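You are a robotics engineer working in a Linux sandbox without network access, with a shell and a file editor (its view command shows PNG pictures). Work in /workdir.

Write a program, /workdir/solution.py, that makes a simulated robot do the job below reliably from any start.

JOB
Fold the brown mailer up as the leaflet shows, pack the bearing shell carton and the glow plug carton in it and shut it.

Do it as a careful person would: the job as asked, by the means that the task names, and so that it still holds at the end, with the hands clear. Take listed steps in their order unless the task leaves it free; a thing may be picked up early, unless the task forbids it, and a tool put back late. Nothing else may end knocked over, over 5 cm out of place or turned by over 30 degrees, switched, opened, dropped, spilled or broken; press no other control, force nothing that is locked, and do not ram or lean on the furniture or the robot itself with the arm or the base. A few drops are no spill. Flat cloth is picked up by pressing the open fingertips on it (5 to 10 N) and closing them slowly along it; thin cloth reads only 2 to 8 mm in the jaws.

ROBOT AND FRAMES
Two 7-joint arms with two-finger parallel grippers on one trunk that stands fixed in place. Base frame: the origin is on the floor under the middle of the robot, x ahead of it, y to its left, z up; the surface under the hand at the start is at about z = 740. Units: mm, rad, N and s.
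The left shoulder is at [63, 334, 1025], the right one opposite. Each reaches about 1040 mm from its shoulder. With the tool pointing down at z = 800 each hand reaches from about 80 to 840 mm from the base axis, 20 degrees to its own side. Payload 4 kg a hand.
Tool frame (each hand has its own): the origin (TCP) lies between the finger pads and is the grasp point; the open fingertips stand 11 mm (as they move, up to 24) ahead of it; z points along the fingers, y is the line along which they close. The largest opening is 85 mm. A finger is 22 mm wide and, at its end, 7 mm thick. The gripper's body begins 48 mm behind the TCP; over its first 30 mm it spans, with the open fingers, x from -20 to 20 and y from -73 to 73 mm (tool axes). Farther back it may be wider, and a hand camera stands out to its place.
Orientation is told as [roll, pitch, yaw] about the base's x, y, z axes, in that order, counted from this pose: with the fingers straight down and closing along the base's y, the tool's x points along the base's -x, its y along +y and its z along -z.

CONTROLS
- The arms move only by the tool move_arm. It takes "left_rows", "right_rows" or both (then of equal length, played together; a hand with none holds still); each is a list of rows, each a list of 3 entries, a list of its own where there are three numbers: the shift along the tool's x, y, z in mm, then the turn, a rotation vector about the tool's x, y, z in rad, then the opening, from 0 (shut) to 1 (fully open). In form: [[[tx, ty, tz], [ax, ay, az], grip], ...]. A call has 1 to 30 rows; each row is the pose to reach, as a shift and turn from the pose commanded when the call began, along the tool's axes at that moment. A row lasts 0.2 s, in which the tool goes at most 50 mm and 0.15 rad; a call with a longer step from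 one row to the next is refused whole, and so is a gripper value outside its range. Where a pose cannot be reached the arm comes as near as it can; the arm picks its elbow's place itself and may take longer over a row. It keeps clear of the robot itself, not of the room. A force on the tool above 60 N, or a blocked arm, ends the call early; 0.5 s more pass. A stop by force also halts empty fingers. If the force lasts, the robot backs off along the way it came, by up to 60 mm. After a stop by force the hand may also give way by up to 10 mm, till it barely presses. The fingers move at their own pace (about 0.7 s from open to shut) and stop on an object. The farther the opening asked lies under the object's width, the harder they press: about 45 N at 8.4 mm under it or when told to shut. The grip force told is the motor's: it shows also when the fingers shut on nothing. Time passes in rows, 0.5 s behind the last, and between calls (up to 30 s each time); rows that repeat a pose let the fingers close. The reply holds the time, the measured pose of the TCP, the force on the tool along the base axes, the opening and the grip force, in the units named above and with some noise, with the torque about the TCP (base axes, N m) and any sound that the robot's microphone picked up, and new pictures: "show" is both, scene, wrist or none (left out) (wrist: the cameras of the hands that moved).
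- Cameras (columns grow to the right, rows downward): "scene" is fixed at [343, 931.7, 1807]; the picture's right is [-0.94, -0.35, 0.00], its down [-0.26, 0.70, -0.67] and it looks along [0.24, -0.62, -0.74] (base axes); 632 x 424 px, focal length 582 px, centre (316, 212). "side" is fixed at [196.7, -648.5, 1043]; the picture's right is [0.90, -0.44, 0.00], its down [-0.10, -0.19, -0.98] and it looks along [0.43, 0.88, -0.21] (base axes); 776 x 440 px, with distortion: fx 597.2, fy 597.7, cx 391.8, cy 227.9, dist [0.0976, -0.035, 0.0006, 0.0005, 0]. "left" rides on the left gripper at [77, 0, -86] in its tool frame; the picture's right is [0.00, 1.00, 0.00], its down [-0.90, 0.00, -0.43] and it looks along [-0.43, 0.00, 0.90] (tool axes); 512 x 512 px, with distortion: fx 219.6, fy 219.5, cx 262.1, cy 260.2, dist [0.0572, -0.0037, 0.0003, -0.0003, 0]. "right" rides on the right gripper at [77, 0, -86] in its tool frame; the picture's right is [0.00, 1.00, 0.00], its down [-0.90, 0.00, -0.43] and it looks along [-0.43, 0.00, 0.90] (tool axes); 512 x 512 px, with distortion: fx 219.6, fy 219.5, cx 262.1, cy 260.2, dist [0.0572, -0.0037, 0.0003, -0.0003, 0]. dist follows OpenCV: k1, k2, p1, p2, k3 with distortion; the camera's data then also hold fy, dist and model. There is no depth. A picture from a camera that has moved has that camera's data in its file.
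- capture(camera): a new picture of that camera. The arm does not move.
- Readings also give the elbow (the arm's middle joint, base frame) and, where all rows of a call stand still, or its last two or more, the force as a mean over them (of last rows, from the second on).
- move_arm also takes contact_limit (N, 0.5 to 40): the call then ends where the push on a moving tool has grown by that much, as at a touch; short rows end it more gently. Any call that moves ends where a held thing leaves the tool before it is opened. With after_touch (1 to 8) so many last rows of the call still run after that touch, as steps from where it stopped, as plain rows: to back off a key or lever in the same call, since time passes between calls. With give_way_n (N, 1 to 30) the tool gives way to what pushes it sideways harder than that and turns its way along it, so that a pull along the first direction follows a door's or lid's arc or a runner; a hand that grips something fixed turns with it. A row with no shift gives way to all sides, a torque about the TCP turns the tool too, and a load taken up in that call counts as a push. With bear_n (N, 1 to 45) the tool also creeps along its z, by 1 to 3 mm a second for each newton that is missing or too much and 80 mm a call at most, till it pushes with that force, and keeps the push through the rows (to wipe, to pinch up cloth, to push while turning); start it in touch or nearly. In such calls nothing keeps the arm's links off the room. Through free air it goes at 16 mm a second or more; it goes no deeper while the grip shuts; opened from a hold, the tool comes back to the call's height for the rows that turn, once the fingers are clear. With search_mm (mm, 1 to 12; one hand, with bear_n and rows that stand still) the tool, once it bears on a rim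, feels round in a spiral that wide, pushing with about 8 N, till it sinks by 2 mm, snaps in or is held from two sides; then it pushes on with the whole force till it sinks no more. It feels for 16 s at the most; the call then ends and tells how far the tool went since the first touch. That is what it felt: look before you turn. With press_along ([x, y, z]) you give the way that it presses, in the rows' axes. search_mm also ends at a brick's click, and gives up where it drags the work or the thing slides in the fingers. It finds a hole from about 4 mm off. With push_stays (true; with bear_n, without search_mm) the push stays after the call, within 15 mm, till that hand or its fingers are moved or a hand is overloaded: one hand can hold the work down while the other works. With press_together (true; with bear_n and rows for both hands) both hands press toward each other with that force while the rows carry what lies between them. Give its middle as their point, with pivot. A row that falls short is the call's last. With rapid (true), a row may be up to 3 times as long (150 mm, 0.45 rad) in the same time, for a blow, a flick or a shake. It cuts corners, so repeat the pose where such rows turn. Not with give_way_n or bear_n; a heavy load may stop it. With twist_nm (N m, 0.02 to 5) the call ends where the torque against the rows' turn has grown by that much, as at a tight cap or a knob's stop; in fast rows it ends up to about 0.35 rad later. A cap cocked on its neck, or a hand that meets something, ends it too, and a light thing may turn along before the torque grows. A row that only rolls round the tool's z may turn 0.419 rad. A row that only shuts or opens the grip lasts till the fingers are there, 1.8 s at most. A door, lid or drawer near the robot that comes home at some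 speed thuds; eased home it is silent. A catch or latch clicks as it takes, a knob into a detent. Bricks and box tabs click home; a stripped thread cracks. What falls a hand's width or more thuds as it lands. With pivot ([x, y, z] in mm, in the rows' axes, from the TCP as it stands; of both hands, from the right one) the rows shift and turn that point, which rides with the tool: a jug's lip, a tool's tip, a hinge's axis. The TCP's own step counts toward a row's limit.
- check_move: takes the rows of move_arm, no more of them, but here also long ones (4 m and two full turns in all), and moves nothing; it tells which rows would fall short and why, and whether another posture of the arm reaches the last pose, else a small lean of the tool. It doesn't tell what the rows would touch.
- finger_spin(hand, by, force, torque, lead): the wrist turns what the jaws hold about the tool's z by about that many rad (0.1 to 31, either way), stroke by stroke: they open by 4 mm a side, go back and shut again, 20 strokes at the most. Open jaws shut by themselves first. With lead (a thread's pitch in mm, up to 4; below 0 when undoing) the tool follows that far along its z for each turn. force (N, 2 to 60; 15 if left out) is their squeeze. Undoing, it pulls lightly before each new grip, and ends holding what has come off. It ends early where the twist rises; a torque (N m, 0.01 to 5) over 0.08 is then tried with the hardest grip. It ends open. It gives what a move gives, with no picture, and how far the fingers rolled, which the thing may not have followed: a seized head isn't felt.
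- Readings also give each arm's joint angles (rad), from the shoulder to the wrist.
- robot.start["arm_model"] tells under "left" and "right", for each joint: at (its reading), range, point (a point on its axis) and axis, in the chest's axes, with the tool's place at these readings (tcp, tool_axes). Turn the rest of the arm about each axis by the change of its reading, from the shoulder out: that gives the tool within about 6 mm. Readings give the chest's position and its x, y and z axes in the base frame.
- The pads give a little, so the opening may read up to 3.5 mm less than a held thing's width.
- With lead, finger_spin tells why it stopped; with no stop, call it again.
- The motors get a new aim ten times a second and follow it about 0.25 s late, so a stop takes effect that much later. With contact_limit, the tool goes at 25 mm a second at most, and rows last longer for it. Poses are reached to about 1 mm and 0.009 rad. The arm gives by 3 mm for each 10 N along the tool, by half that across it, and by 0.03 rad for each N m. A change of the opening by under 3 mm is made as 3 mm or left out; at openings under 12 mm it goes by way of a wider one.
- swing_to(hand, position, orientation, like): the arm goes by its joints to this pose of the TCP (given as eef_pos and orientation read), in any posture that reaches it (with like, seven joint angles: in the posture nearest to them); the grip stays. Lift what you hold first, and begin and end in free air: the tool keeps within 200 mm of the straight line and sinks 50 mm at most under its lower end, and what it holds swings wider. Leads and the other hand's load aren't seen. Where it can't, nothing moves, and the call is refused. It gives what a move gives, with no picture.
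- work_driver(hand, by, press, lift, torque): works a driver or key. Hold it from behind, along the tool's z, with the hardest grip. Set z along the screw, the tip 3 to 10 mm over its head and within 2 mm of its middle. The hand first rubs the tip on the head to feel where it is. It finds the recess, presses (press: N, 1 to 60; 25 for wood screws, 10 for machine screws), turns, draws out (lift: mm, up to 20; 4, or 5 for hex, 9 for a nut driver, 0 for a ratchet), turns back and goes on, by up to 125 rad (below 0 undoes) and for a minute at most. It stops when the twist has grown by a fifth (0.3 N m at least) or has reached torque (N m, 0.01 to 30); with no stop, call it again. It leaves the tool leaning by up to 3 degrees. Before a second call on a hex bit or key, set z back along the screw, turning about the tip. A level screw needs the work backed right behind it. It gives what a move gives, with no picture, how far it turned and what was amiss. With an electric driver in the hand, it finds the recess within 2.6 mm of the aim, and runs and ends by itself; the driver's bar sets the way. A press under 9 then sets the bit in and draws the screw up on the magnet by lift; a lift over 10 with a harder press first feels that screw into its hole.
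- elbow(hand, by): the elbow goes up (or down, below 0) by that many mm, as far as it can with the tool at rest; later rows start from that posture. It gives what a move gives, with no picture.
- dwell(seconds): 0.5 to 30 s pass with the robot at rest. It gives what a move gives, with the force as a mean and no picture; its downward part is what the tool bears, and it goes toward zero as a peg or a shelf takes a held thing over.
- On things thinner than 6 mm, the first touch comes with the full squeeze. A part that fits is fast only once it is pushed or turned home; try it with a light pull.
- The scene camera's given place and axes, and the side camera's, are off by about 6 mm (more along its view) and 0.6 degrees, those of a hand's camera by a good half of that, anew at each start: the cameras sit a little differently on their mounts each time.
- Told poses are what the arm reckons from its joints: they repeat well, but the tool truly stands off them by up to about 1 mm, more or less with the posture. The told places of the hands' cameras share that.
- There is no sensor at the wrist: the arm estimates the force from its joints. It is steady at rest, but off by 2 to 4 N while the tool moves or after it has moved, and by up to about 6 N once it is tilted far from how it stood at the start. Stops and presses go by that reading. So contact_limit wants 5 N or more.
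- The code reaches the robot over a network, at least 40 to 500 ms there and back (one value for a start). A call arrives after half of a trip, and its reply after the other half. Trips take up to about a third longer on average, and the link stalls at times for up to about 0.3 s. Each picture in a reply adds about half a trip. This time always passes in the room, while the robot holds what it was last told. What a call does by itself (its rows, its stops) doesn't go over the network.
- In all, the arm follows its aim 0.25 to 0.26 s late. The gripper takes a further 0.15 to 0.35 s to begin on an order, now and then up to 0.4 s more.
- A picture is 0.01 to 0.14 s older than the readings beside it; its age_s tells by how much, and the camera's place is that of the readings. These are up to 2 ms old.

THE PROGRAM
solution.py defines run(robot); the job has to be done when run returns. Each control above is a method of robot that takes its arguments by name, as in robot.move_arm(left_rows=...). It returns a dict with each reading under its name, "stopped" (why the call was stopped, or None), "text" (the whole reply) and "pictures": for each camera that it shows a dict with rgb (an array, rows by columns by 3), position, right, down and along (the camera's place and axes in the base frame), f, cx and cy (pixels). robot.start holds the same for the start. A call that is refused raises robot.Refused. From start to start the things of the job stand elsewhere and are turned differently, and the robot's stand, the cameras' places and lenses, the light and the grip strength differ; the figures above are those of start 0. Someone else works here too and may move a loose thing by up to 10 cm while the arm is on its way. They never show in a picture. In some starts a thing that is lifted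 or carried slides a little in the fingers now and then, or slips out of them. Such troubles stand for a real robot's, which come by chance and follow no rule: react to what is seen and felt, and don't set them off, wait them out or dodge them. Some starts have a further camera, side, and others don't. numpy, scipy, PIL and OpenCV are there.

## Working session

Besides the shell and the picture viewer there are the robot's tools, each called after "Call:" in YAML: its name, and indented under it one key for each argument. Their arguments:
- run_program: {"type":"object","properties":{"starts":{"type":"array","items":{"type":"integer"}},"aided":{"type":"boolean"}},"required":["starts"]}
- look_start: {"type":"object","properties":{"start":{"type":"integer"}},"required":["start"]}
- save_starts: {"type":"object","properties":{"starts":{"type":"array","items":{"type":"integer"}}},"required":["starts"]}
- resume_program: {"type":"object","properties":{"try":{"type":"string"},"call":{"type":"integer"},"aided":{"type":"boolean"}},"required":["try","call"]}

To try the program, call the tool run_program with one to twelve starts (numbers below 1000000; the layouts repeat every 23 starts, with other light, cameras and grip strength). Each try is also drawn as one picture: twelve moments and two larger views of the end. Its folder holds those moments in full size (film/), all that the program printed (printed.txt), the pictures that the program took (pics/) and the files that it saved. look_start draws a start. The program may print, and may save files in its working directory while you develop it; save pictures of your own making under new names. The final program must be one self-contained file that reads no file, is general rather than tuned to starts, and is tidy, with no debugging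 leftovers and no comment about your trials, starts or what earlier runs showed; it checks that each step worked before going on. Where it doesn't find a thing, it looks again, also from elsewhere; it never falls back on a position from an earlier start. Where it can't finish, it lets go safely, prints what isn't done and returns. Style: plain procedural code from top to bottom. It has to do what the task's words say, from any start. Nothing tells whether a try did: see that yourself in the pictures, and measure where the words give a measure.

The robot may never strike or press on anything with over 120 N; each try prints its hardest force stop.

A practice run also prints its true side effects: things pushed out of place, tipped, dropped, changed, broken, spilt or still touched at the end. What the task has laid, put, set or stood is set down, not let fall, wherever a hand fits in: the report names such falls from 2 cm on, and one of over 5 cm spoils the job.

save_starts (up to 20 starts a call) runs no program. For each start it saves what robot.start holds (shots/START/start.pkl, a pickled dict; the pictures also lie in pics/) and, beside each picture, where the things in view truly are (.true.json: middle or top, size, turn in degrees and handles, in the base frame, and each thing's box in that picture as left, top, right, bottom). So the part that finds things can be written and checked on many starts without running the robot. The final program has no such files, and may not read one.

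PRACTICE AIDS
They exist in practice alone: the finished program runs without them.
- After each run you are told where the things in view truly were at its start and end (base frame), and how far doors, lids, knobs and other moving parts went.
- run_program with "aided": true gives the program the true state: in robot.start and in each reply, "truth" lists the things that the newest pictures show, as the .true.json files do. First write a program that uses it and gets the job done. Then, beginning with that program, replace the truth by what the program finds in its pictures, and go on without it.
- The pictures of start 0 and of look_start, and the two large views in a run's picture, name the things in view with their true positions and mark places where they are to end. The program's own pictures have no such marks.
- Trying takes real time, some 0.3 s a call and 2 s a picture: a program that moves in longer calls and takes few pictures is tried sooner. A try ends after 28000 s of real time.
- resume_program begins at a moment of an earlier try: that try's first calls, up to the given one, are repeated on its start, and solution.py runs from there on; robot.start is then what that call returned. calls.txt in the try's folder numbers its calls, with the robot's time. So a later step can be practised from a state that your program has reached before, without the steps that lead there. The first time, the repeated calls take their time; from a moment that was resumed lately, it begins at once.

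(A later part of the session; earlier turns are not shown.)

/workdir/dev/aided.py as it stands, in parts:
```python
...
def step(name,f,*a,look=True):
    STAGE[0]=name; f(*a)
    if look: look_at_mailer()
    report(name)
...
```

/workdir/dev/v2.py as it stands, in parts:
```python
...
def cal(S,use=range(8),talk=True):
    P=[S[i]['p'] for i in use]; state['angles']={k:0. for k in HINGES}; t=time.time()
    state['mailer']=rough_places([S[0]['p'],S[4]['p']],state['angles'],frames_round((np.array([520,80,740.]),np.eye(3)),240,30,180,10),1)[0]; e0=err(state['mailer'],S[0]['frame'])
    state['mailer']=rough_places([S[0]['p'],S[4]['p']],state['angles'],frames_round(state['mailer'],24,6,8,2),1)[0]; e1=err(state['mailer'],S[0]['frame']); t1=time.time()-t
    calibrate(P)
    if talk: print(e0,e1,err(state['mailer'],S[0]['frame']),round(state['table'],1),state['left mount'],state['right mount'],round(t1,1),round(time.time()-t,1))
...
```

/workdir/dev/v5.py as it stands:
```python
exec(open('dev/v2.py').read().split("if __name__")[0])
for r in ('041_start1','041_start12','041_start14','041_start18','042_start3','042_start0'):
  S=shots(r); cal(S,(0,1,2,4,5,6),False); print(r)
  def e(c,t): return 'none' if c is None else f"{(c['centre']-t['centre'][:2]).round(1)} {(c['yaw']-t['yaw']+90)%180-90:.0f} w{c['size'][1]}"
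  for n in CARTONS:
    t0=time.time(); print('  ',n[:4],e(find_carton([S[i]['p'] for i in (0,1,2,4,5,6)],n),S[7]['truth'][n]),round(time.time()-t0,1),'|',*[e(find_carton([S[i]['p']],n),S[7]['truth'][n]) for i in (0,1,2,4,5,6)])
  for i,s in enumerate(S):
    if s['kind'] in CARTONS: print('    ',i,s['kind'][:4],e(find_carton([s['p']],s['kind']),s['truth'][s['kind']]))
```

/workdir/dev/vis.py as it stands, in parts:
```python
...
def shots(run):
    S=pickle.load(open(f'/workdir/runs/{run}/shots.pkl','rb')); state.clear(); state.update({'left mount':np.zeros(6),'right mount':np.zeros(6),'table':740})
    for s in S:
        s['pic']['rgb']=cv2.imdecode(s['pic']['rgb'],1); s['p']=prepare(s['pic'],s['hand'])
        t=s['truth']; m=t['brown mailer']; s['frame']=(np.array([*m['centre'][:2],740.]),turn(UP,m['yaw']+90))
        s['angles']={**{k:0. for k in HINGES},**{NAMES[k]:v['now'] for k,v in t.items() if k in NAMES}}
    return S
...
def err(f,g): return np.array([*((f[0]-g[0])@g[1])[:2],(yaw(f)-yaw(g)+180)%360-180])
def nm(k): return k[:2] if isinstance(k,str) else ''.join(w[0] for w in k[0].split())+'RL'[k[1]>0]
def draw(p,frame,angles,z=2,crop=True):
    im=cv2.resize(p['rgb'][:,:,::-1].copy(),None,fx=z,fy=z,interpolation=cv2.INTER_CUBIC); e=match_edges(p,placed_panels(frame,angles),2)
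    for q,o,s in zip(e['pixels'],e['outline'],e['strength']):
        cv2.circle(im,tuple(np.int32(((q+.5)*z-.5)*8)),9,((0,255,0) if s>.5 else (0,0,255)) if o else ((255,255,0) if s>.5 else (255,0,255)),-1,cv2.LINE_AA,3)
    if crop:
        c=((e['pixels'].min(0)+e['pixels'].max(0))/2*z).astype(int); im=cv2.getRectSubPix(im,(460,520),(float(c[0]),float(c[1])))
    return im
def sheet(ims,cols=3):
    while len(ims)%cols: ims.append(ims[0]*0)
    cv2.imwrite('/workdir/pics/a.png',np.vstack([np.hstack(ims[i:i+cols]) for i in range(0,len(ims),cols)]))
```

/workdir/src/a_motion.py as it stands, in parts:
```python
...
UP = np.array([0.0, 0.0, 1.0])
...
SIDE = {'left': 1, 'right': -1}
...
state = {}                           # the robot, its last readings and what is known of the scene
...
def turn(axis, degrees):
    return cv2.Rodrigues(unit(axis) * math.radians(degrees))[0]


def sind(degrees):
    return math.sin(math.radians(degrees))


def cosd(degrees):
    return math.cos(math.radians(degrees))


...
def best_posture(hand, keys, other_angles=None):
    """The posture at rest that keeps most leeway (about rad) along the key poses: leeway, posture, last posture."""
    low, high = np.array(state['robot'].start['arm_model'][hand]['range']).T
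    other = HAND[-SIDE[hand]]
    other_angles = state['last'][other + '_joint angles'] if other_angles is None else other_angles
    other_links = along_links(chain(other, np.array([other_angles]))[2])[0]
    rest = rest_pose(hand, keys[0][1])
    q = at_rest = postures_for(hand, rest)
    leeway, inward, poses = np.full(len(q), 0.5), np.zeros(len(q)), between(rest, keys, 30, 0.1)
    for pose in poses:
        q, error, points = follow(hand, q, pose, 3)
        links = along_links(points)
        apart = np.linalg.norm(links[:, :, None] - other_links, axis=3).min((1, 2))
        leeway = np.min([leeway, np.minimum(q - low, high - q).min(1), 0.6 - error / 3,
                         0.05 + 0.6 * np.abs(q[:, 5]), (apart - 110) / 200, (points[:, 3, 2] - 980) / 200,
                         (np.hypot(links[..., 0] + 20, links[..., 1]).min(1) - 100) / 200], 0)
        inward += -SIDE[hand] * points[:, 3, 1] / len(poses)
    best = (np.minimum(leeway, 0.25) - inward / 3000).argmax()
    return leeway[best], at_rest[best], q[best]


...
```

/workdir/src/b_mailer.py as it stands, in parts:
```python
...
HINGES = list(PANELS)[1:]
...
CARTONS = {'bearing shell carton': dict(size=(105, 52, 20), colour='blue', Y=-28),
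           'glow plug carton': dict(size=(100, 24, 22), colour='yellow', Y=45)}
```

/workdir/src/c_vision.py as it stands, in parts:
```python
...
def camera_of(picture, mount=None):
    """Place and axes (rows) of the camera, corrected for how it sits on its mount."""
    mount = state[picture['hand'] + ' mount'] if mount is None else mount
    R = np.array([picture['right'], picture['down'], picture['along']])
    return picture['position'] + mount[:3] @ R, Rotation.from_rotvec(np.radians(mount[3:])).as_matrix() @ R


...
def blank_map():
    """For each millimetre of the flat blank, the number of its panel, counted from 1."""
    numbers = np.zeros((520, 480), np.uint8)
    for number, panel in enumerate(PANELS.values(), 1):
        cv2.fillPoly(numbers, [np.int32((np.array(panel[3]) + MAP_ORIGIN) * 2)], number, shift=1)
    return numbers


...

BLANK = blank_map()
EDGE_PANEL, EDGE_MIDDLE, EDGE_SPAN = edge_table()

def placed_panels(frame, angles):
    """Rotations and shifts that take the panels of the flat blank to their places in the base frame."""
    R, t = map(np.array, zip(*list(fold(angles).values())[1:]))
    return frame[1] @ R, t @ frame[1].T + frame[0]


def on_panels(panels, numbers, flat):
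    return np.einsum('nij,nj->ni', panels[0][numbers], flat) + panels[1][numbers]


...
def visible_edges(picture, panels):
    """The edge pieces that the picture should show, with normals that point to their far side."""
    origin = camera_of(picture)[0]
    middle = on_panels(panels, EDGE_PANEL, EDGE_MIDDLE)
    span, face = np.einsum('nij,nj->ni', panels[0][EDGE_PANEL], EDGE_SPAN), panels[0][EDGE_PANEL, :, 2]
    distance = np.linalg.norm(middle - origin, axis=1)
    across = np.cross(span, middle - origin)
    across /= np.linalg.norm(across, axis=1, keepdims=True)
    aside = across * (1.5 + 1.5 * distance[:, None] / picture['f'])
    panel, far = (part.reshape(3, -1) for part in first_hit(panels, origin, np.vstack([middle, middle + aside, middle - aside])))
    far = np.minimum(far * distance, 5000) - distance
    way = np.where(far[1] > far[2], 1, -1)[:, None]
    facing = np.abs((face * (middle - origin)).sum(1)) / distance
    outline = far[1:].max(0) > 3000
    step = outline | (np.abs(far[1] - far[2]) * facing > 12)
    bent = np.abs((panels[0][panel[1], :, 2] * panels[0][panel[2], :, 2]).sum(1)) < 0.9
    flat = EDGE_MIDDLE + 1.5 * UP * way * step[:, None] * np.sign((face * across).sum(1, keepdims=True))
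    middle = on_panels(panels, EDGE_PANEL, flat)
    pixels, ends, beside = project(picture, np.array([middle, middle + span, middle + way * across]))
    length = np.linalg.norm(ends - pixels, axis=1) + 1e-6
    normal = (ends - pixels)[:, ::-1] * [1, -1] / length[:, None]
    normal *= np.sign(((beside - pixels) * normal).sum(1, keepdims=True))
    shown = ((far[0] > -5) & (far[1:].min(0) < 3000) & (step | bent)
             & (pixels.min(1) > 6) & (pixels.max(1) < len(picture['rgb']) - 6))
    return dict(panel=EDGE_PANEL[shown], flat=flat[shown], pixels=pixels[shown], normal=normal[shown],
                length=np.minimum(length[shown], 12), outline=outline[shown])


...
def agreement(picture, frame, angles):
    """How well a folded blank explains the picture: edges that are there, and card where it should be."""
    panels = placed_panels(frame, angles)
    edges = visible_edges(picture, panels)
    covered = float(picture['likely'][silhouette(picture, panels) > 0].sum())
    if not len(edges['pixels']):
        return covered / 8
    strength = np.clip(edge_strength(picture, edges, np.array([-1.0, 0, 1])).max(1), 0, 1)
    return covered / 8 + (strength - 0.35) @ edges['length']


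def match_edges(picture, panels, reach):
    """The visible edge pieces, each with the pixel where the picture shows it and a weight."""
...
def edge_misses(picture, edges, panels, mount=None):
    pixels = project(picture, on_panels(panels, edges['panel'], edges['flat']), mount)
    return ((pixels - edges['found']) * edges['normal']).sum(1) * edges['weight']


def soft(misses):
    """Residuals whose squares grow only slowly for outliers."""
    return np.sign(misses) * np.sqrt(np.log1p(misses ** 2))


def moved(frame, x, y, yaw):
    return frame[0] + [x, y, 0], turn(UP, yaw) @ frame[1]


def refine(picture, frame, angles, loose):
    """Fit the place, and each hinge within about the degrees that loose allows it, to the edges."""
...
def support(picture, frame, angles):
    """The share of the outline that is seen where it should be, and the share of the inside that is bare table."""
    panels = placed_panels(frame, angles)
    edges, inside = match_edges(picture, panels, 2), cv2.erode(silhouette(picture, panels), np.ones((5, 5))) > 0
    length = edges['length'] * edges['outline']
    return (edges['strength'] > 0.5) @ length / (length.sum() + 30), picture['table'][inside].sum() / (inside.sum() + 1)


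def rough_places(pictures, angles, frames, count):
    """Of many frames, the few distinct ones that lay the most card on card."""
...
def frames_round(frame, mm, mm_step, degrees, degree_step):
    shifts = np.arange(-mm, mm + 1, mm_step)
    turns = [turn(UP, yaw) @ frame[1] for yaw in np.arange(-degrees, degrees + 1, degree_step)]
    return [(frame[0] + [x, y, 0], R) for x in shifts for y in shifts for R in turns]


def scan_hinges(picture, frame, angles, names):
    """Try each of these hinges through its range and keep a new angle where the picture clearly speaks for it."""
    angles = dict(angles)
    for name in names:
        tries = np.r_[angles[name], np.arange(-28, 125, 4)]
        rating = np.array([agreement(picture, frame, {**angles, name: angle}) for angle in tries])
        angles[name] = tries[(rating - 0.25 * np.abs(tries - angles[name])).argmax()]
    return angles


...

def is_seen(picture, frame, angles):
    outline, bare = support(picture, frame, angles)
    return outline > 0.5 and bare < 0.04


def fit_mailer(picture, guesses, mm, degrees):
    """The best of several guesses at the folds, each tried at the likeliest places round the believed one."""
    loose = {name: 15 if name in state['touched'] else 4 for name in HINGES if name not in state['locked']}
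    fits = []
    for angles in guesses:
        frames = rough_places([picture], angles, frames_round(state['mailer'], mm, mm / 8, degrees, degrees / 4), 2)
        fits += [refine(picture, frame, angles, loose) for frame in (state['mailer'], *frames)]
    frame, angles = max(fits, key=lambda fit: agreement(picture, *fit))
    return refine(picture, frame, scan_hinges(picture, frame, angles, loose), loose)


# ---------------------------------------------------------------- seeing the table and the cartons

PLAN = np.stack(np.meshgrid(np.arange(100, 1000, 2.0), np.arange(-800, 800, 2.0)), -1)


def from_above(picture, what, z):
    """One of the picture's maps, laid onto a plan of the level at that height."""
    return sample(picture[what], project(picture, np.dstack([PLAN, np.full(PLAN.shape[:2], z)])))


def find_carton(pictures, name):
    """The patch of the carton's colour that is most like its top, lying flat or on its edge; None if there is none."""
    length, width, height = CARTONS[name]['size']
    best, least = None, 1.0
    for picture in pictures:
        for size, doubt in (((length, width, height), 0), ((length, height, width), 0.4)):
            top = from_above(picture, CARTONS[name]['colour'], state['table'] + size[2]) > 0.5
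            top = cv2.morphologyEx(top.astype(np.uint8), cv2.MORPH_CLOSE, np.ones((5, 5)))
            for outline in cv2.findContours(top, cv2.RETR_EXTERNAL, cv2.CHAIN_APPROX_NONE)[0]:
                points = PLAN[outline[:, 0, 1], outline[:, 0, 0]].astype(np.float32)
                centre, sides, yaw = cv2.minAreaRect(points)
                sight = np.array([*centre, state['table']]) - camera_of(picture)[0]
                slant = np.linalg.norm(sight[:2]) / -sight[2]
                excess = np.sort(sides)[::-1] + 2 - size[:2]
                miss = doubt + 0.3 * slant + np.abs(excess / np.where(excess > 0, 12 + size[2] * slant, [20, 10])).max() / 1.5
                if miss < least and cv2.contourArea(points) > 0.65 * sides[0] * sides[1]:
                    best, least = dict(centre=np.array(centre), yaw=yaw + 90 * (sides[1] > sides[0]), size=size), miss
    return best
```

```bash
cd /workdir && python - <<'P'
p='src/c_vision.py'; s=open(p).read()
a=s.index("def find_carton")
s=s[:a]+'''def carton_tops(picture, colour, size):
    """Patches of that colour that may be the top of such a box, each with how much speaks against it."""
    top = (from_above(picture, colour, state['table'] + size[2]) > 0.5).astype(np.uint8)
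    for outline in cv2.findContours(cv2.morphologyEx(top, cv2.MORPH_CLOSE, np.ones((5, 5))),
                                    cv2.RETR_EXTERNAL, cv2.CHAIN_APPROX_NONE)[0]:
        points = PLAN[outline[:, 0, 1], outline[:, 0, 0]].astype(np.float32)
        centre, sides, yaw = cv2.minAreaRect(points)
        if cv2.contourArea(points) > 0.65 * sides[0] * sides[1]:
            yaw += 90 * (sides[1] > sides[0])
            ways = turn(UP, yaw)[:2, :2]
            sight = np.array([*centre, state['table']]) - camera_of(picture)[0]
            walls = sight[:2] @ ways * size[2] / -sight[2]          # how wide its walls show beside the top
            excess = np.sort(sides)[::-1] + 2 - size[:2]
            shown = np.clip(excess, 0, np.abs(walls))
            yield (np.abs((excess - shown) / [25, 12]).max() + 0.3 * np.linalg.norm(walls) / size[2],
                   dict(centre=centre + ways @ (shown * np.sign(walls) / 2), yaw=yaw, size=size))


def find_carton(pictures, name):
    """Centre, turn and size of a carton that lies flat or stands on its edge; None if it is not seen."""
    length, width, height = CARTONS[name]['size']
    tops = [(doubt + unlikely, carton) for picture in pictures
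            for size, unlikely in (((length, width, height), 0), ((length, height, width), 0.4))
            for doubt, carton in carton_tops(picture, CARTONS[name]['colour'], size)]
    return min([(1, None), *tops], key=lambda top: top[0])[1]
'''
open(p,'w').write(s)
P
python dev/v5.py | cut -c1-150 | grep -v '^04' | head -40
cat > dev/v6.py <<'P'
exec(open('dev/v2.py').read().split("if __name__")[0])
S=shots(sys.argv[1]); cal(S,(0,1,2,4,5,6),False); prev=dict(state['angles']); state['locked']=set()
for i,s in enumerate(S):
    if s['kind']!='search': continue
    t0=time.time(); ch={k:s['angles'][k] for k in HINGES if abs(s['angles'][k]-prev[k])>12}; state['touched']=set(ch)
    state['mailer']=s['believed']['mailer']
    new={**state['angles'],**{k:v+np.random.uniform(-7,7) for k,v in ch.items()}}
    f,a=fit_mailer(s['p'],[state['angles'],new] if ch else [new],24,8); state['angles']=a; prev=s['angles']
    print(i,s['stage'],s['hand'][0],err(state['mailer'],s['frame']),err(f,s['frame']),np.array(support(s['p'],f,a)),' '.join(f'{nm(k)}{a[k]-s["angles"][k]:+.0f}' for k in a if abs(a[k]-s['angles'][k])>3),round(time.time()-t0,1))
    for q in (1,-1):
        if s['angles']['inner',q]>80:
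            for k in ('outer','top','inner','front ear','back ear'): state['locked'].add((k,q)); a[k,q]=90
P
python dev/v6.py 042_start0
```

```text
   bear [2.2 3.6] 1 w52 0.4 | none none [2.2 7.6] 1 w52 [2.2 3.6] 1 w52 none none
   glow [-3.6 -5.2] 1 w24 0.5 | none none [-3.6 -5.2] 1 w24 none [ -2.8 -13.3] 2 w24 [-5.  -4.7] -1 w24
     8 bear [-3.2 -0.6] 1 w52
     9 bear [-1.8  0.6] 1 w52
   bear [-0.5 -0.8] -0 w52 0.4 | none none [-0.5  7. ] -0 w52 [-0.5 -0.8] -0 w52 none [0.  6.6] -0 w52
   glow [-0.  -2.3] 0 w24 0.4 | [-0.  -2.3] 0 w24 none none [-2.7 -7. ] 1 w24 [ 1.2 -7.6] 2 w24 [ 0.6 -3.2] 1 w24
     8 bear [-2.5  3.2] -0 w52
     9 bear [-1.5  2. ] 0 w52
   bear [-3.1 -1.7] 0 w52 0.4 | none none [-4.9  4.8] -0 w52 [-3.1 -1.7] 0 w52 none [-4.1  3.3] -0 w52
   glow [ 1.  -3.1] -0 w24 0.4 | [ 1.  -3.1] -0 w24 none none [-0.8 -8.1] -0 w24 [ -0.6 -10.3] -1 w24 [-0.1 -5.4] 1 w24
     8 bear [-3.8 -0.6] 0 w52
     9 bear [-1.8  0.4] 0 w52
     10 glow [-4.5 -1. ] 1 w24
     11 glow [-2.5 -1.2] -0 w24
   bear [-4.4  1.7] -0 w52 0.3 | none none [-2.   9.3] 0 w52 [-4.4  1.7] -0 w52 none [1.6 6.8] 0 w52
   glow [-2.4 -2.4] 0 w24 0.4 | [-2.4 -2.4] 0 w24 none none [-3.8 -8.6] 1 w24 [  0.4 -11.7] 1 w24 [-1.6 -6.3] -0 w24
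     8 bear [-4.2 -1.7] -1 w52
     9 bear [-2.6 -1.2] -0 w52
     10 glow [-3.4 -1.4] 0 w24
     11 glow [-2.3 -0.5] -0 w24
   bear [-1.6  2.7] 0 w52 0.5 | none none none [-1.6  2.7] 0 w52 none none
   glow [ 0.9 -3.2] 0 w24 0.5 | [ 0.9 -3.2] 0 w24 none [ 0.2 -4.7] 1 w24 [ 1.1 -7.3] -1 w24 [ 3.5 -7.4] 1 w24 [ 0.4 -3.8] 1 w24
     8 bear [-3.3 -0.2] -0 w52
   bear [ 0. -1.] -2 w52 0.4 | [-0.5  9.1] 0 w52 none [-1.   6.7] 0 w52 [ 0. -1.] -2 w52 none [-1.   7.3] -1 w52
   glow [-1.1 -1.1] -0 w24 0.5 | [-1.1 -1.1] -0 w24 none [-2.3 -2.2] -1 w24 [ 2.2 -9.2] -1 w24 [  3.  -10.1] 1 w24 [-1.8 -4.1] -1 w24
     8 bear [-2.9  0.5] -0 w52
     9 bear [-1.8  0.7] -0 w52
     31 bear [ 5.1 -0. ] -0 w52
     33 bear [-1.  1.] 0 w52
     35 glow [-1.   2.6] 0 w24
     37 glow [2.  1.2] 0 w24
12 front r [12.57 -1.42  0.  ] [ 2.48  2.19 -0.25] [0.95 0.  ] oR+7 tR+8 5.2
14 back l [0.98 0.21 0.  ] [ 2.38 -2.36 -0.04] [0.91 0.  ] feR+33 2.7
15 back l [ 1.19 -0.77  0.  ] [ 2.25 -4.21  0.36] [0.88 0.  ] oL+7 feR+34 iR-3 3.1
16 bear l [0. 0. 0.] [ 1.41 -4.85  0.39] [0.87 0.  ] oL+10 tL-9 feR+35 2.6
17 bear l [0. 0. 0.] [ 1.8  -5.79  0.17] [0.88 0.  ] fl-3 beL-4 oL+10 tL-16 feR+36 4.1
18 fear l [0. 0. 0.] [ 1.26 -4.84  0.2 ] [0.88 0.  ] feL-5 oL+12 tL-17 feR+47 3.6
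19 bear l [0. 0. 0.] [ 1.27 -2.51  0.35] [0.93 0.  ] oL+9 tL-5 2.7
21 bear r [-0.73  1.21  0.  ] [ 2.47  1.22 -0.16] [0.83 0.  ] fl-3 beL+4 oL+6 tL-8 iL-3 oR+5 3.3
22 bear r [0. 0. 0.] [ 2.57  1.47 -0.13] [0.84 0.  ] feL+3 oL+6 tL-8 oR+5 4.7
23 fear r [0. 0. 0.] [ 2.11  1.95 -0.07] [0.85 0.  ] feL+3 beL+4 oL+5 tL-7 oR+8 4.8
24 sideR r [-2.19 -0.45 -1.  ] [ 1.22  2.56 -0.27] [0.83 0.  ] fl-3 feL+6 beL+15 oL+6 tL-9 feR-6 beR-8 tR+4 iR+4 5.2
25 sideL r [0. 0. 0.] [0.5  1.23 0.34] [0.85 0.  ] fl-3 feL+6 beL+7 oL+5 tL-6 wL-3 2.0
27 sideL l [ 0.24 -0.97  0.  ] [ 1.28 -3.41 -0.03] [0.83 0.  ] oL+5 tL-6 3.2
28 sideL l [-5.35  0.64  1.  ] [ 1.26 -3.7  -0.08] [0.82 0.  ] fl-3 feL-6 beL-6 tL+11 iL-3 3.6
29 sideL l [-1.03  1.98  1.  ] [ 0.68 -2.02  0.55] [0.77 0.  ] iL+3 1.5
30 sideL r [ 0. -1. -1.] [-0.03  0.57  0.11] [0.9 0. ] fl-3 iL+3 wL-4 1.4
34 pack l [0. 0. 0.] [ 0.9  -1.7  -0.24] [0.82 0.  ] iL+3 1.3
38 pack l [ 0. -2.  0.] [ 0.8  -0.78 -0.21] [0.8 0. ] iL+3 1.5
40 flap r [0. 0. 0.] [ 2.5   2.23 -0.25] [0.83 0.  ] iL+3 1.6
41 flap r [0. 0. 0.] [ 2.56  2.06 -0.26] [0.77 0.  ] iL+3 wL+50 2.6
42 wingR r [0. 0. 0.] [ 2.01  2.52 -0.11] [0.77 0.  ] iL+3 wL+58 wR-76 2.3
43 wingL r [0. 0. 0.] [1.08 2.79 0.18] [0.82 0.  ] iL+3 wL+54 wR-75 1.4
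45 wingL l [-0.97 -0.24  0.  ] [ 0.65 -2.85  0.05] [0.68 0.  ] iL+3 wR+10 1.5
46 wingL l [ 0.24 -0.97  0.  ] [ 0.86 -4.15 -0.34] [0.66 0.  ] iL+3 wR+11 2.3
47 shut r [0.73 1.21 0.  ] [0.95 2.16 0.02] [0.91 0.  ] iL+3 1.7
49 shut l [0. 0. 0.] [ 1.09 -2.73 -0.45] [0.72 0.  ] iL+3 wL+3 wR+9 1.2
50 shut r [-0.97 -0.24  0.  ] [ 1.98  2.65 -0.22] [0.87 0.  ] fl-4 iL+3 wL-67 wR+6 1.5
51 shut r [0. 0. 0.] [ 2.1   2.86 -0.28] [0.86 0.  ] fl-5 iL+3 wL-67 wR+7 1.2
```

```bash
cd /workdir && cat > dev/v7.py <<'P'
exec(open('dev/v2.py').read().split("if __name__")[0])
S=shots(sys.argv[1]); cal(S,(0,1,2,4,5,6),True)
sheet([draw(S[i]['p'],S[i]['frame'],S[i]['angles'],3) for i in map(int,sys.argv[2:])])
P
python dev/v7.py 042_start0 14 17 22 41 42 50
```

```text
[-11.82 -11.71   2.  ] [-2.58  2.52  0.  ] [1.31 1.06 0.15] 740 [-1.45 -4.44  6.14  0.23 -0.29  0.54] [-3.61 -2.32  2.74  0.01  0.23  0.68] 0.4 1.6
```

View /workdir/pics/a.png

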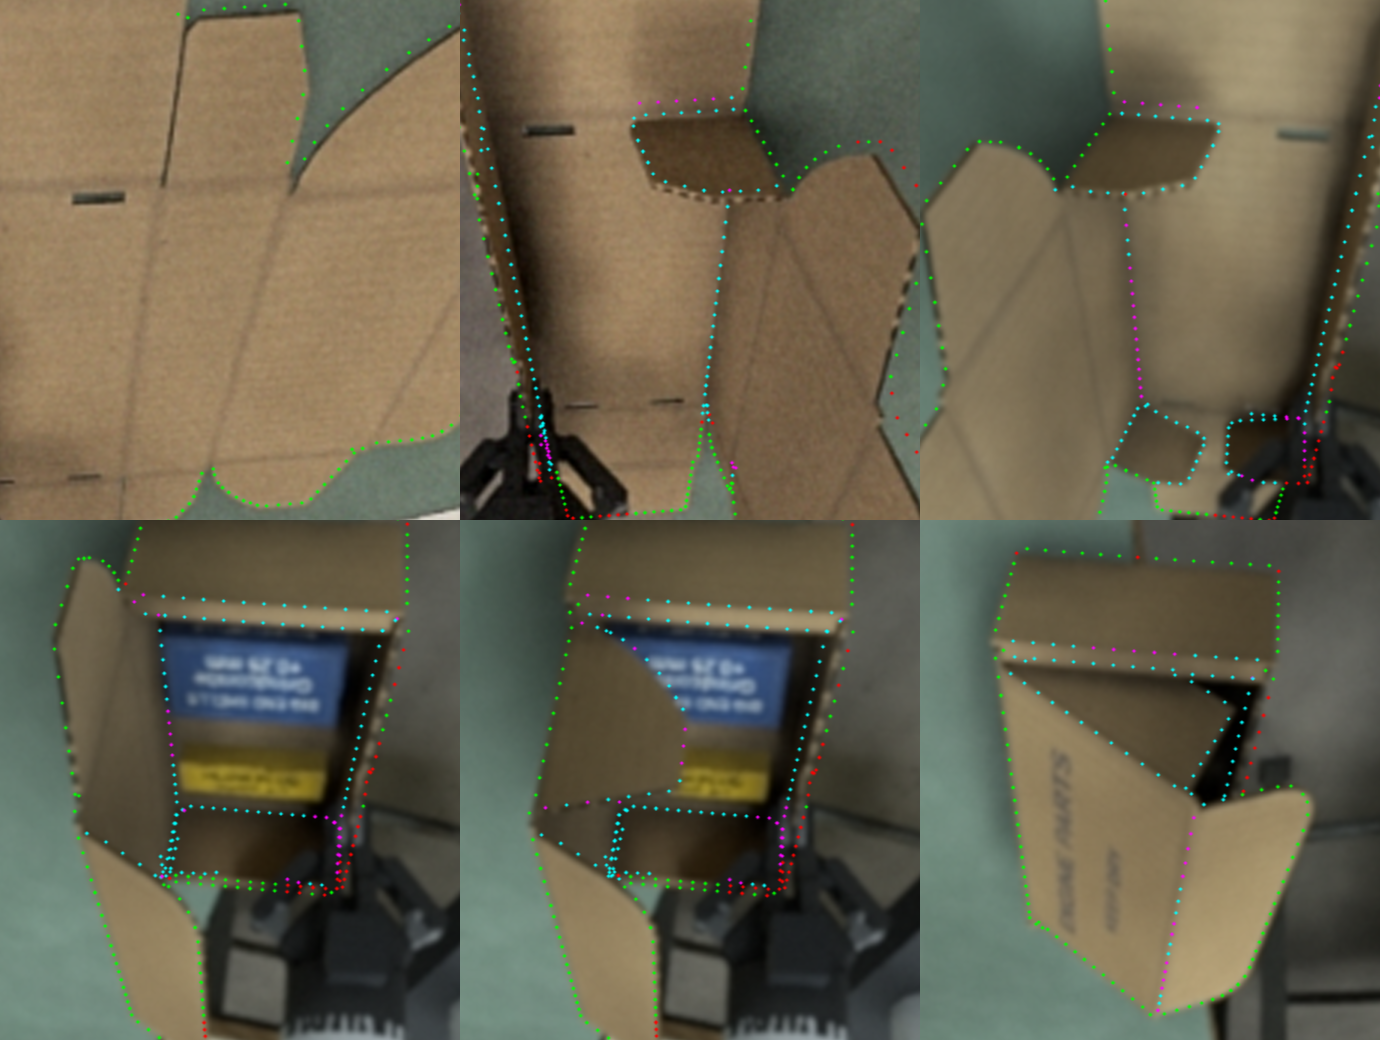

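```bash
cd /workdir && python - <<'P'
p='src/c_vision.py'; s=open(p).read()
old="""    flat = EDGE_MIDDLE + 1.5 * UP * way * step[:, None] * np.sign((face * across).sum(1, keepdims=True))
"""
new="""    toward = -np.sign((face * (middle - origin)).sum(1, keepdims=True))
    outermost = way * np.sign((face * across).sum(1, keepdims=True))
    flat = EDGE_MIDDLE + 1.5 * UP * step[:, None] * (LAM * toward + (1 - LAM) * outermost)
"""
assert old in s
s=s.replace(old,new).replace("BLANK = blank_map()","LAM = 0\nBLANK = blank_map()")
open(p,'w').write(s)
P
cat > dev/v8.py <<'P'
exec(open('dev/v2.py').read().split("if __name__")[0])
for r in ('041_start1','041_start12','041_start14','041_start18','042_start3','042_start0'):
  S=shots(r); print(r)
  for LAM in (0,.5,1):
    state['left mount']=state['right mount']=np.zeros(6); cal(S,(0,1,2,4,5,6),False); E={'left':[],'right':[]}; C=[]
    for i,s in enumerate(S):
      if s['kind'] in('search','check'):
        f,a=refine(s['p'],s['frame'],s['angles'],{k:4 for k in ('front','back','lid','flap') if abs(s['angles'][k])>3}); (E[s['hand']] if s['kind']=='search' else C).append(err(f,s['frame']))
    print('  ',LAM,err(state['mailer'],S[0]['frame'])[:2],*[f'{h[0]}{len(e)} {np.mean(e,0)[:2]} sd{np.std(e,0)[:2]}' for h,e in E.items() if e],'chk',np.sqrt(np.mean(np.square(C),0))[:2] if C else '')
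P
python dev/v8.py
```

```text
041_start1
   0 [0.6  0.44] l1 [-0.51  0.14] sd[0. 0.] chk [1.9  1.65]
   0.5 [0.79 0.44] l1 [-0.35  0.34] sd[0. 0.] chk [1.91 1.96]
   1 [0.9  0.45] l1 [-0.2   0.42] sd[0. 0.] chk [2.01 2.17]
041_start12
   0 [1.11 1.11] r1 [1.57 2.15] sd[0. 0.] chk [1.56 1.06]
   0.5 [1.22 1.06] r1 [1.62 1.81] sd[0. 0.] chk [1.65 0.77]
   1 [1.33 1.03] r1 [1.64 1.62] sd[0. 0.] chk [1.82 0.72]
041_start14
   0 [2.02 0.05] r1 [2.13 1.  ] sd[0. 0.] chk [2.51 1.57]
   0.5 [2.2  0.02] r1 [2.18 0.93] sd[0. 0.] chk [2.46 1.35]
   1 [ 2.34 -0.05] r1 [2.15 0.79] sd[0. 0.] chk [2.23 1.32]
041_start18
   0 [-0.08 -0.02] r1 [-0.41 -0.03] sd[0. 0.] chk [2.88 1.71]
   0.5 [-0.04  0.01] r1 [-0.43 -0.12] sd[0. 0.] chk [3.13 1.52]
   1 [-0.02  0.02] r1 [-0.41 -0.21] sd[0. 0.] chk [3.29 1.63]
042_start3
   0 [1.83 0.94] chk 
   0.5 [2.   0.96] chk 
   1 [2.18 0.99] chk 
042_start0
   0 [1.31 1.06] l14 [ 1.17 -2.99] sd[0.77 0.99] r14 [1.69 1.95] sd[0.64 0.63] chk [1.36 1.58]
   0.5 [1.27 0.89] l14 [ 1.04 -2.99] sd[0.75 0.98] r14 [1.72 2.22] sd[0.59 0.86] chk [1.61 1.61]
   1 [1.29 0.85] l14 [ 0.96 -3.3 ] sd[0.77 1.06] r14 [1.69 2.65] sd[0.62 1.02] chk [1.61 1.98]
```

```bash
cd /workdir && cat > dev/v9.py <<'P'
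exec(open('dev/v2.py').read().split("if __name__")[0])
S=shots('042_start0'); cal(S,(0,1,2,4,5,6))
for i in (0,1,2,3,4,5,6,7,12,14):
    s=S[i]; f,a=refine(s['p'],s['frame'],s['angles'],{}); P=placed_panels(s['frame'],s['angles']); e=match_edges(s['p'],P,4); m=edge_misses(s['p'],e,P)/np.maximum(e['weight'],1e-3); ok=(e['weight']>.5)&e['outline']
    print(i,s['hand'][0],err(f,s['frame']),'model outside by px',np.round(np.median(m[ok]),2),np.round(s['last'][s['hand']+'_joint angles'],1))
# mounts from truth
for h in SIDE:
  for kinds in (('survey',),('search',),('check',),('survey','search','check')):
    Q=[s for s in S if s['hand']==h and s['kind'] in kinds]; v=state[h+' mount'].copy()
    for reach in (5,3,2):
        state[h+' mount']=v; F=[(s['p'],placed_panels(s['frame'],s['angles'])) for s in Q]; F=[(p,match_edges(p,P,reach),P) for p,P in F]
        v=least_squares(lambda v:np.hstack([soft(edge_misses(p,e,P,v)*2) for p,e,P in F]+[2*v/[3,3,8,.35,.35,.35]]),v).x
    state[h+' mount']=v
    print(h,kinds,v,np.mean([err(refine(s['p'],s['frame'],s['angles'],{})[0],s['frame']) for s in S if s['hand']==h and s['kind']=='search'],0))
P
python dev/v9.py
```

```text
[-11.82 -11.71   2.  ] [-2.58  2.52  0.  ] [1.31 1.06 0.15] 740 [-1.45 -4.44  6.14  0.23 -0.29  0.54] [-3.61 -2.32  2.74  0.01  0.23  0.68] 0.5 1.7
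0 l [-0.02  1.84  0.17] model outside by px -0.33 [-0.3  0.4 -1.   1.1  0.4  1.8 -2.2]
1 l [ 1.96 -0.56  0.26] model outside by px 0.0 [ 2.2 -1.2  1.2  1.4 -2.3 -1.6  0.9]
2 l [0.95 1.24 0.21] model outside by px -0.33 [ 2.5 -0.8  1.2  1.8 -2.  -1.5 -1.4]
3 l [-0.92  0.89  0.14] model outside by px -0.33 [ 0.4  0.8 -0.9  0.8  0.9  1.9  0.3]
4 r [ 1.63 -2.09  0.04] model outside by px -0.33 [-0.3  0.4 -1.   1.1  0.4  1.8 -2.2]
5 r [1.62 1.17 0.12] model outside by px -0.33 [ 2.7 -1.   1.5  1.4  0.8  1.2 -2.5]
6 r [1.64 1.71 0.11] model outside by px -0.33 [ 0.5  0.6 -0.9  1.2  0.8  1.3  1.8]
7 r [ 1.62 -0.32  0.06] model outside by px 0.0 [0.9 0.9 0.2 0.3 0.2 2.  0.6]
12 r [ 2.49  1.73 -0.24] model outside by px -0.33 [ 2.5 -0.9  1.3  1.7 -2.3 -1.   0.1]
14 l [ 2.43 -2.1  -0.09] model outside by px -0.33 [ 2.4 -1.3  0.9  1.6 -2.3 -1.6  0.6]
left ('survey',) [-2.42 -6.28  5.81  0.37 -0.2   0.32] [-1.65 -2.26 -0.25]
left ('search',) [ 1.68 -6.28  3.38  0.36 -0.    1.18] [-0.5  -0.44  0.04]
left ('check',) [-0.47 -3.98  2.34  0.16  0.14  0.55] [-2.06 -0.63 -0.37]
left ('survey', 'search', 'check') [-0.1  -4.57  4.06  0.18 -0.07  0.71] [-0.75 -1.38 -0.12]
right ('survey',) [-0.57 -2.06  2.13 -0.08  0.54  0.74] [-0.03  1.15 -0.22]
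right ('search',) [-5.6  -1.87  1.65 -0.13 -0.14  0.39] [-0.28  0.32  0.13]
right ('check',) [-4.25 -0.09 -1.   -0.12  0.07  0.59] [0.48 0.43 0.06]
right ('survey', 'search', 'check') [-3.99  0.09 -0.48 -0.22  0.05  0.6 ] [0.1  0.18 0.05]
```

```bash
cd /workdir && python - <<'P'
p='src/c_vision.py'; s=open(p).read()
new="""    flat = EDGE_MIDDLE + 1.5 * UP * way * step[:, None] * np.sign((face * across).sum(1, keepdims=True))
"""
a=s.index("    toward = -np.sign((face"); b=s.index("    middle = on_panels(panels, EDGE_PANEL, flat)")
s=s[:a]+new+s[b:]
s=s.replace("LAM = 0\n","")
s=s.replace("return covered / 8 + (strength - 0.35) @ edges['length']","return covered / 8 + (strength - np.where(edges['outline'], 0.35, INNER)) @ edges['length']").replace("BLANK = blank_map()","INNER = 0.2\nBLANK = blank_map()")
open(p,'w').write(s)
P
cat > dev/v10.py <<'P'
exec(open('dev/v2.py').read().split("if __name__")[0])
S=shots('042_start0'); cal(S,(0,1,2,4,5,6),False)
cases=[(12,'front'),(15,'back'),(15,'lid'),(16,('back ear',1)),(17,('back ear',1)),(17,('front ear',1)),(18,('front ear',1)),(21,('back ear',-1)),(22,('back ear',-1)),(22,('front ear',-1)),(23,('front ear',-1)),(40,'flap'),(41,'flap'),(41,('wing',-1)),(42,('wing',-1)),(45,('wing',1)),(46,('wing',1)),(49,'lid'),(50,'lid'),(50,'flap')]
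for i,k in cases:
    s=S[i]; f,a=refine(s['p'],s['frame'],s['angles'],{q:4 for q in ('front','back','lid','flap',k)}); out=''
    for INNER in (.35,.2,.1):
        tr=np.arange(-28,125,3.); r=np.array([agreement(s['p'],f,{**a,k:t}) for t in tr]); near=np.abs(tr-s['angles'][k])<=9; far=np.abs(tr-s['angles'][k])>20
        out+=f" | best {tr[r.argmax()]:.0f} margin {r[near].max()-r[far].max():.0f}@{tr[far][r[far].argmax()]:.0f}"
    print(i,nm(k),f"true {s['angles'][k]:.0f} fit {a[k]:.0f}",out)
P
python dev/v10.py
```

```text
12 fr true 82 fit 83  | best 83 margin 426@62 | best 83 margin 428@62 | best 83 margin 429@62
15 ba true 77 fit 78  | best 77 margin 1532@98 | best 77 margin 1525@98 | best 77 margin 1521@98
15 li true 1 fit 1  | best 2 margin 974@-22 | best 2 margin 975@-22 | best 2 margin 975@-22
16 beL true -12 fit -12  | best -10 margin 196@11 | best -10 margin 193@11 | best -10 margin 191@11
17 beL true 85 fit 83  | best 83 margin 54@35 | best 83 margin 71@32 | best 83 margin 82@32
17 feL true -1 fit -3  | best -4 margin 147@-22 | best -4 margin 157@44 | best -4 margin 158@44
18 feL true 82 fit 79  | best 80 margin 53@8 | best 80 margin 69@8 | best 80 margin 71@62
21 beR true -12 fit -12  | best -10 margin 186@11 | best -10 margin 183@11 | best -10 margin 181@11
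22 beR true 83 fit 83  | best 83 margin 31@38 | best 83 margin 50@38 | best 83 margin 62@38
22 feR true -0 fit -1  | best -1 margin 153@29 | best -1 margin 159@29 | best -1 margin 163@29
23 feR true 82 fit 82  | best 83 margin 7@14 | best 83 margin 25@11 | best 83 margin 36@11
40 fl true -0 fit -1  | best -1 margin 252@-22 | best -1 margin 251@-22 | best -1 margin 251@-22
41 fl true 58 fit 58  | best 59 margin 136@23 | best 59 margin 141@23 | best 59 margin 144@23
41 wR true 0 fit 1  | best -1 margin 220@29 | best -1 margin 211@29 | best -1 margin 205@29
42 wR true 93 fit 92  | best 17 margin -24@17 | best 17 margin -15@17 | best 17 margin -8@17
45 wL true -4 fit -4  | best -4 margin 233@17 | best -4 margin 233@29 | best -4 margin 227@29
46 wL true 93 fit 94  | best 95 margin 15@20 | best 95 margin 25@20 | best 95 margin 32@20
49 li true 0 fit -0  | best -1 margin 710@119 | best -1 margin 740@119 | best -1 margin 758@23
50 li true 52 fit 52  | best 53 margin 427@74 | best 53 margin 434@74 | best 53 margin 438@74
50 fl true 62 fit 59  | best 56 margin 119@41 | best 56 margin 118@41 | best 56 margin 118@41
```

```bash
cd /workdir && python - <<'P'
p='src/c_vision.py'; s=open(p).read()
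s=s.replace("INNER = 0.2\n","").replace("0.35, INNER)","0.35, 0.15)")
s=s.replace("(rating - 0.25 * np.abs(tries - angles[name])).argmax()","(rating - np.minimum(2 * np.abs(tries - angles[name]), 60)).argmax()")
a=s.index("def is_seen"); b=s.index("# ---------------------------------------------------------------- seeing the table")
s=s[:a]+'''def is_seen(picture, frame, angles):
    outline, bare = support(picture, frame, angles)
    return outline > 0.5 and bare < 0.03


def loose_hinges():
    """By how many degrees the hinges may have changed since the last look."""
    return {**{name: 4 for name in ('front', 'back', 'lid', 'flap') if state['angles'][name] > 8 or name == 'lid'},
            **{name: 15 for name in state['expected']}}


def fit_mailer(picture, wide):
    """Place and folds that suit the picture best: with the last folds made, half made or not made."""
    old, fits = state['angles'], []
    for part in (1, 0.5, 0) if state['expected'] else (1,):
        angles = {**old, **{name: old[name] + part * (new - old[name]) for name, new in state['expected'].items()}}
        frames = [state['mailer']]
        if wide:
            frames = rough_places([picture], angles, frames_round(state['mailer'], 120, 20, 40, 10), 3)
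        frames += [rough_places([picture], angles, frames_round(frame, 18, 6, 6, 3), 1)[0] for frame in frames]
        for frame in frames:
            fit = refine(picture, frame, angles, loose_hinges())
            fits.append((agreement(picture, *fit) + 60 * (part == 1), fit))
    frame, angles = max(fits, key=lambda fit: fit[0])[1]
    return refine(picture, frame, scan_hinges(picture, frame, angles, state['expected']), loose_hinges())


'''+s[b:]
open(p,'w').write(s)
P
cat > dev/v6.py <<'P'
exec(open('dev/v2.py').read().split("if __name__")[0])
S=shots(sys.argv[1]); cal(S,(0,1,2,4,5,6),False); prev=dict(state['angles']); rng=np.random.default_rng(0)
print('survey',[np.round(support(S[i]['p'],state['mailer'],state['angles']),2).tolist() for i in (0,1,2,4,5,6)])
for i,s in enumerate(S):
    if s['kind']=='check':
        state['expected']={}; out=''
        for d in (0,15,30,50,80):
            R=[]
            for q in range(1 if d==0 else 8):
                f0=moved(s['frame'],d*cosd(45*q),d*sind(45*q),0); f,a=refine(s['p'],f0,state['angles'],loose_hinges()); o,b=support(s['p'],f,a)
                if np.linalg.norm(f[0]-s['frame'][0])>8 or d==0: R.append((o,b))
            out+=f' {d}:'+(f'{max(R)[0]:.2f}/{max(R)[1]:.2f}' if R else 'conv')
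        print('   chk',i,s['stage'],out)
    if s['kind']!='search': continue
    t0=time.time(); ch={k:s['angles'][k]+rng.uniform(-7,7) for k in HINGES if abs(s['angles'][k]-prev[k])>9}; state['expected']=ch
    state['mailer']=moved(s['frame'],*rng.uniform(-70,70,2),rng.uniform(-20,20)); n=fit_mailer(s['p'],False); w=fit_mailer(s['p'],True)
    state['mailer']=s['believed']['mailer']; t0=time.time()
    f,a=fit_mailer(s['p'],False); state['angles']=a; prev=s['angles']
    print(i,s['stage'],s['hand'][0],err(f,s['frame']).round(1),np.array(support(s['p'],f,a))[0].round(2),' '.join(f'{nm(k)}{a[k]-s["angles"][k]:+.0f}' for k in a if abs(a[k]-s['angles'][k])>3.5),round(time.time()-t0,1),'| moved',np.abs(err(n[0],s['frame'])).max().round(),np.round(support(s['p'],*n),2),np.abs(err(w[0],s['frame'])).max().round())
    for q in (1,-1):
        if s['angles']['inner',q]>80:
            for k in ('outer','top','inner','front ear','back ear'): a[k,q]=90
P
python dev/v6.py 042_start0
```

```text
survey [[0.96, 0.0], [0.97, 0.0], [0.96, 0.0], [0.84, 0.0], [0.94, 0.0], [0.97, 0.0]]
   chk 10 front  0:0.96/0.00 15:conv 30:0.64/0.01 50:0.45/0.02 80:0.23/0.02
   chk 11 front  0:0.59/0.00 15:conv 30:0.38/0.01 50:0.32/0.04 80:0.12/0.17
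12 front r [ 1.9  1.5 -0.3] 0.95  1.0 | moved 65.0 [0.14 0.22] 2.0
   chk 13 back  0:0.89/0.00 15:conv 30:0.56/0.01 50:0.46/0.09 80:0.16/0.06
14 back l [ 2.2 -2.  -0. ] 0.88  0.4 | moved 66.0 [0.34 0.21] 2.0
15 back l [ 2.  -2.6 -0.1] 0.84 wL+4 1.6 | moved 40.0 [0.31 0.01] 6.0
16 bear l [ 1.3 -2.8 -0.2] 0.83 wL+4 0.4 | moved 43.0 [0.23 0.04] 4.0
17 bear l [ 2.  -4.3 -0.2] 0.86 wL+4 1.2 | moved 5.0 [0.86 0.  ] 8.0
18 fear l [ 1.6 -3.9 -0.3] 0.87 feL-4 wL+4 1.5 | moved 4.0 [0.87 0.  ] 4.0
19 bear l [ 1.6 -2.6  0. ] 0.92 feL-4 wL+4 0.4 | moved 75.0 [0.1 0. ] 3.0
   chk 20 bear  0:0.71/0.00 15:0.19/0.04 30:0.42/0.00 50:0.42/0.00 80:0.09/0.16
21 bear r [ 3.3  1.7 -0.6] 0.83 feL-4 wL+4 0.4 | moved 3.0 [0.83 0.  ] 3.0
22 bear r [ 3.3  1.6 -0.5] 0.86 feL-4 wL+4 1.4 | moved 38.0 [0.32 0.03] 29.0
23 fear r [ 3.   2.  -0.4] 0.86 feL-4 wL+4 1.4 | moved 30.0 [0.48 0.02] 3.0
24 sideR r [ 2.2  2.7 -0.7] 0.84 feL-4 wL+4 feR-8 beR-7 tR+4 iR+4 1.8 | moved 3.0 [0.84 0.  ] 3.0
25 sideL r [ 1.1  1.7 -0.3] 0.84 feL-4 wL+4 0.4 | moved 7.0 [0.39 0.  ] 2.0
   chk 26 sideL  0:0.63/0.01 15:0.40/0.02 30:0.34/0.06 50:0.30/0.19 80:0.09/0.06
27 sideL l [ 1.4 -3.1 -0.4] 0.84 feL-4 wL+4 0.3 | moved 28.0 [0.16 0.16] 19.0
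28 sideL l [ 1.1 -4.  -0.5] 0.82 feL-11 tL+8 wL+4 1.9 | moved 7.0 [0.67 0.  ] 4.0
29 sideL l [ 0.2 -1.6  0. ] 0.75 wL+4 0.4 | moved 37.0 [0.12 0.1 ] 2.0
30 sideL r [ 0.4  0.8 -0.7] 0.9 wL+4 0.5 | moved 4.0 [0.65 0.  ] 1.0
   chk 32 pack  0:0.61/0.01 15:0.41/0.02 30:0.45/0.04 50:0.35/0.07 80:0.33/0.09
34 pack l [ 0.2 -1.1 -0.8] 0.81 wL+4 0.4 | moved 7.0 [0.7 0. ] 1.0
   chk 36 pack  0:0.66/0.01 15:0.45/0.02 30:0.52/0.04 50:0.40/0.05 80:0.35/0.06
38 pack l [-0.4 -0.3 -0.7] 0.79 wL+4 0.4 | moved 35.0 [0.3  0.02] 1.0
   chk 39 flap  0:0.44/0.00 15:0.26/0.02 30:0.20/0.01 50:0.18/0.01 80:0.21/0.02
40 flap r [ 2.9  2.1 -0.8] 0.8 wL+4 0.4 | moved 7.0 [0.56 0.  ] 3.0
41 flap r [ 2.3  1.9 -0.2] 0.76 wL+4 1.2 | moved 2.0 [0.75 0.  ] 2.0
42 wingR r [1.8 2.3 0.2] 0.73 wL+4 1.4 | moved 2.0 [0.73 0.  ] 2.0
43 wingL r [0.8 2.5 0.5] 0.78 wL+4 0.4 | moved 3.0 [0.77 0.  ] 3.0
   chk 44 wingL  0:0.57/0.01 15:0.34/0.01 30:0.28/0.10 50:0.20/0.22 80:0.18/0.21
45 wingL l [-0.1 -2.2 -0.5] 0.66 li+4 wL+4 0.6 | moved 5.0 [0.52 0.  ] 2.0
46 wingL l [ 0.9 -4.2 -0.3] 0.66  1.1 | moved 43.0 [0.23 0.2 ] 4.0
47 shut r [0.8 2.2 0.1] 0.91  0.4 | moved 50.0 [0.05 0.12] 2.0
   chk 48 shut  0:0.57/0.00 15:0.37/0.02 30:0.34/0.03 50:0.10/0.21 80:0.04/0.44
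49 shut l [ 1.  -2.8 -0.5] 0.7  0.5 | moved 38.0 [0.31 0.09] 3.0
50 shut r [ 2.3  2.8 -0.4] 0.85 fl-4 1.2 | moved 3.0 [0.85 0.  ] 3.0
51 shut r [ 2.2  3.  -0.4] 0.85 fl-5 0.4 | moved 43.0 [0.49 0.01] 3.0
```

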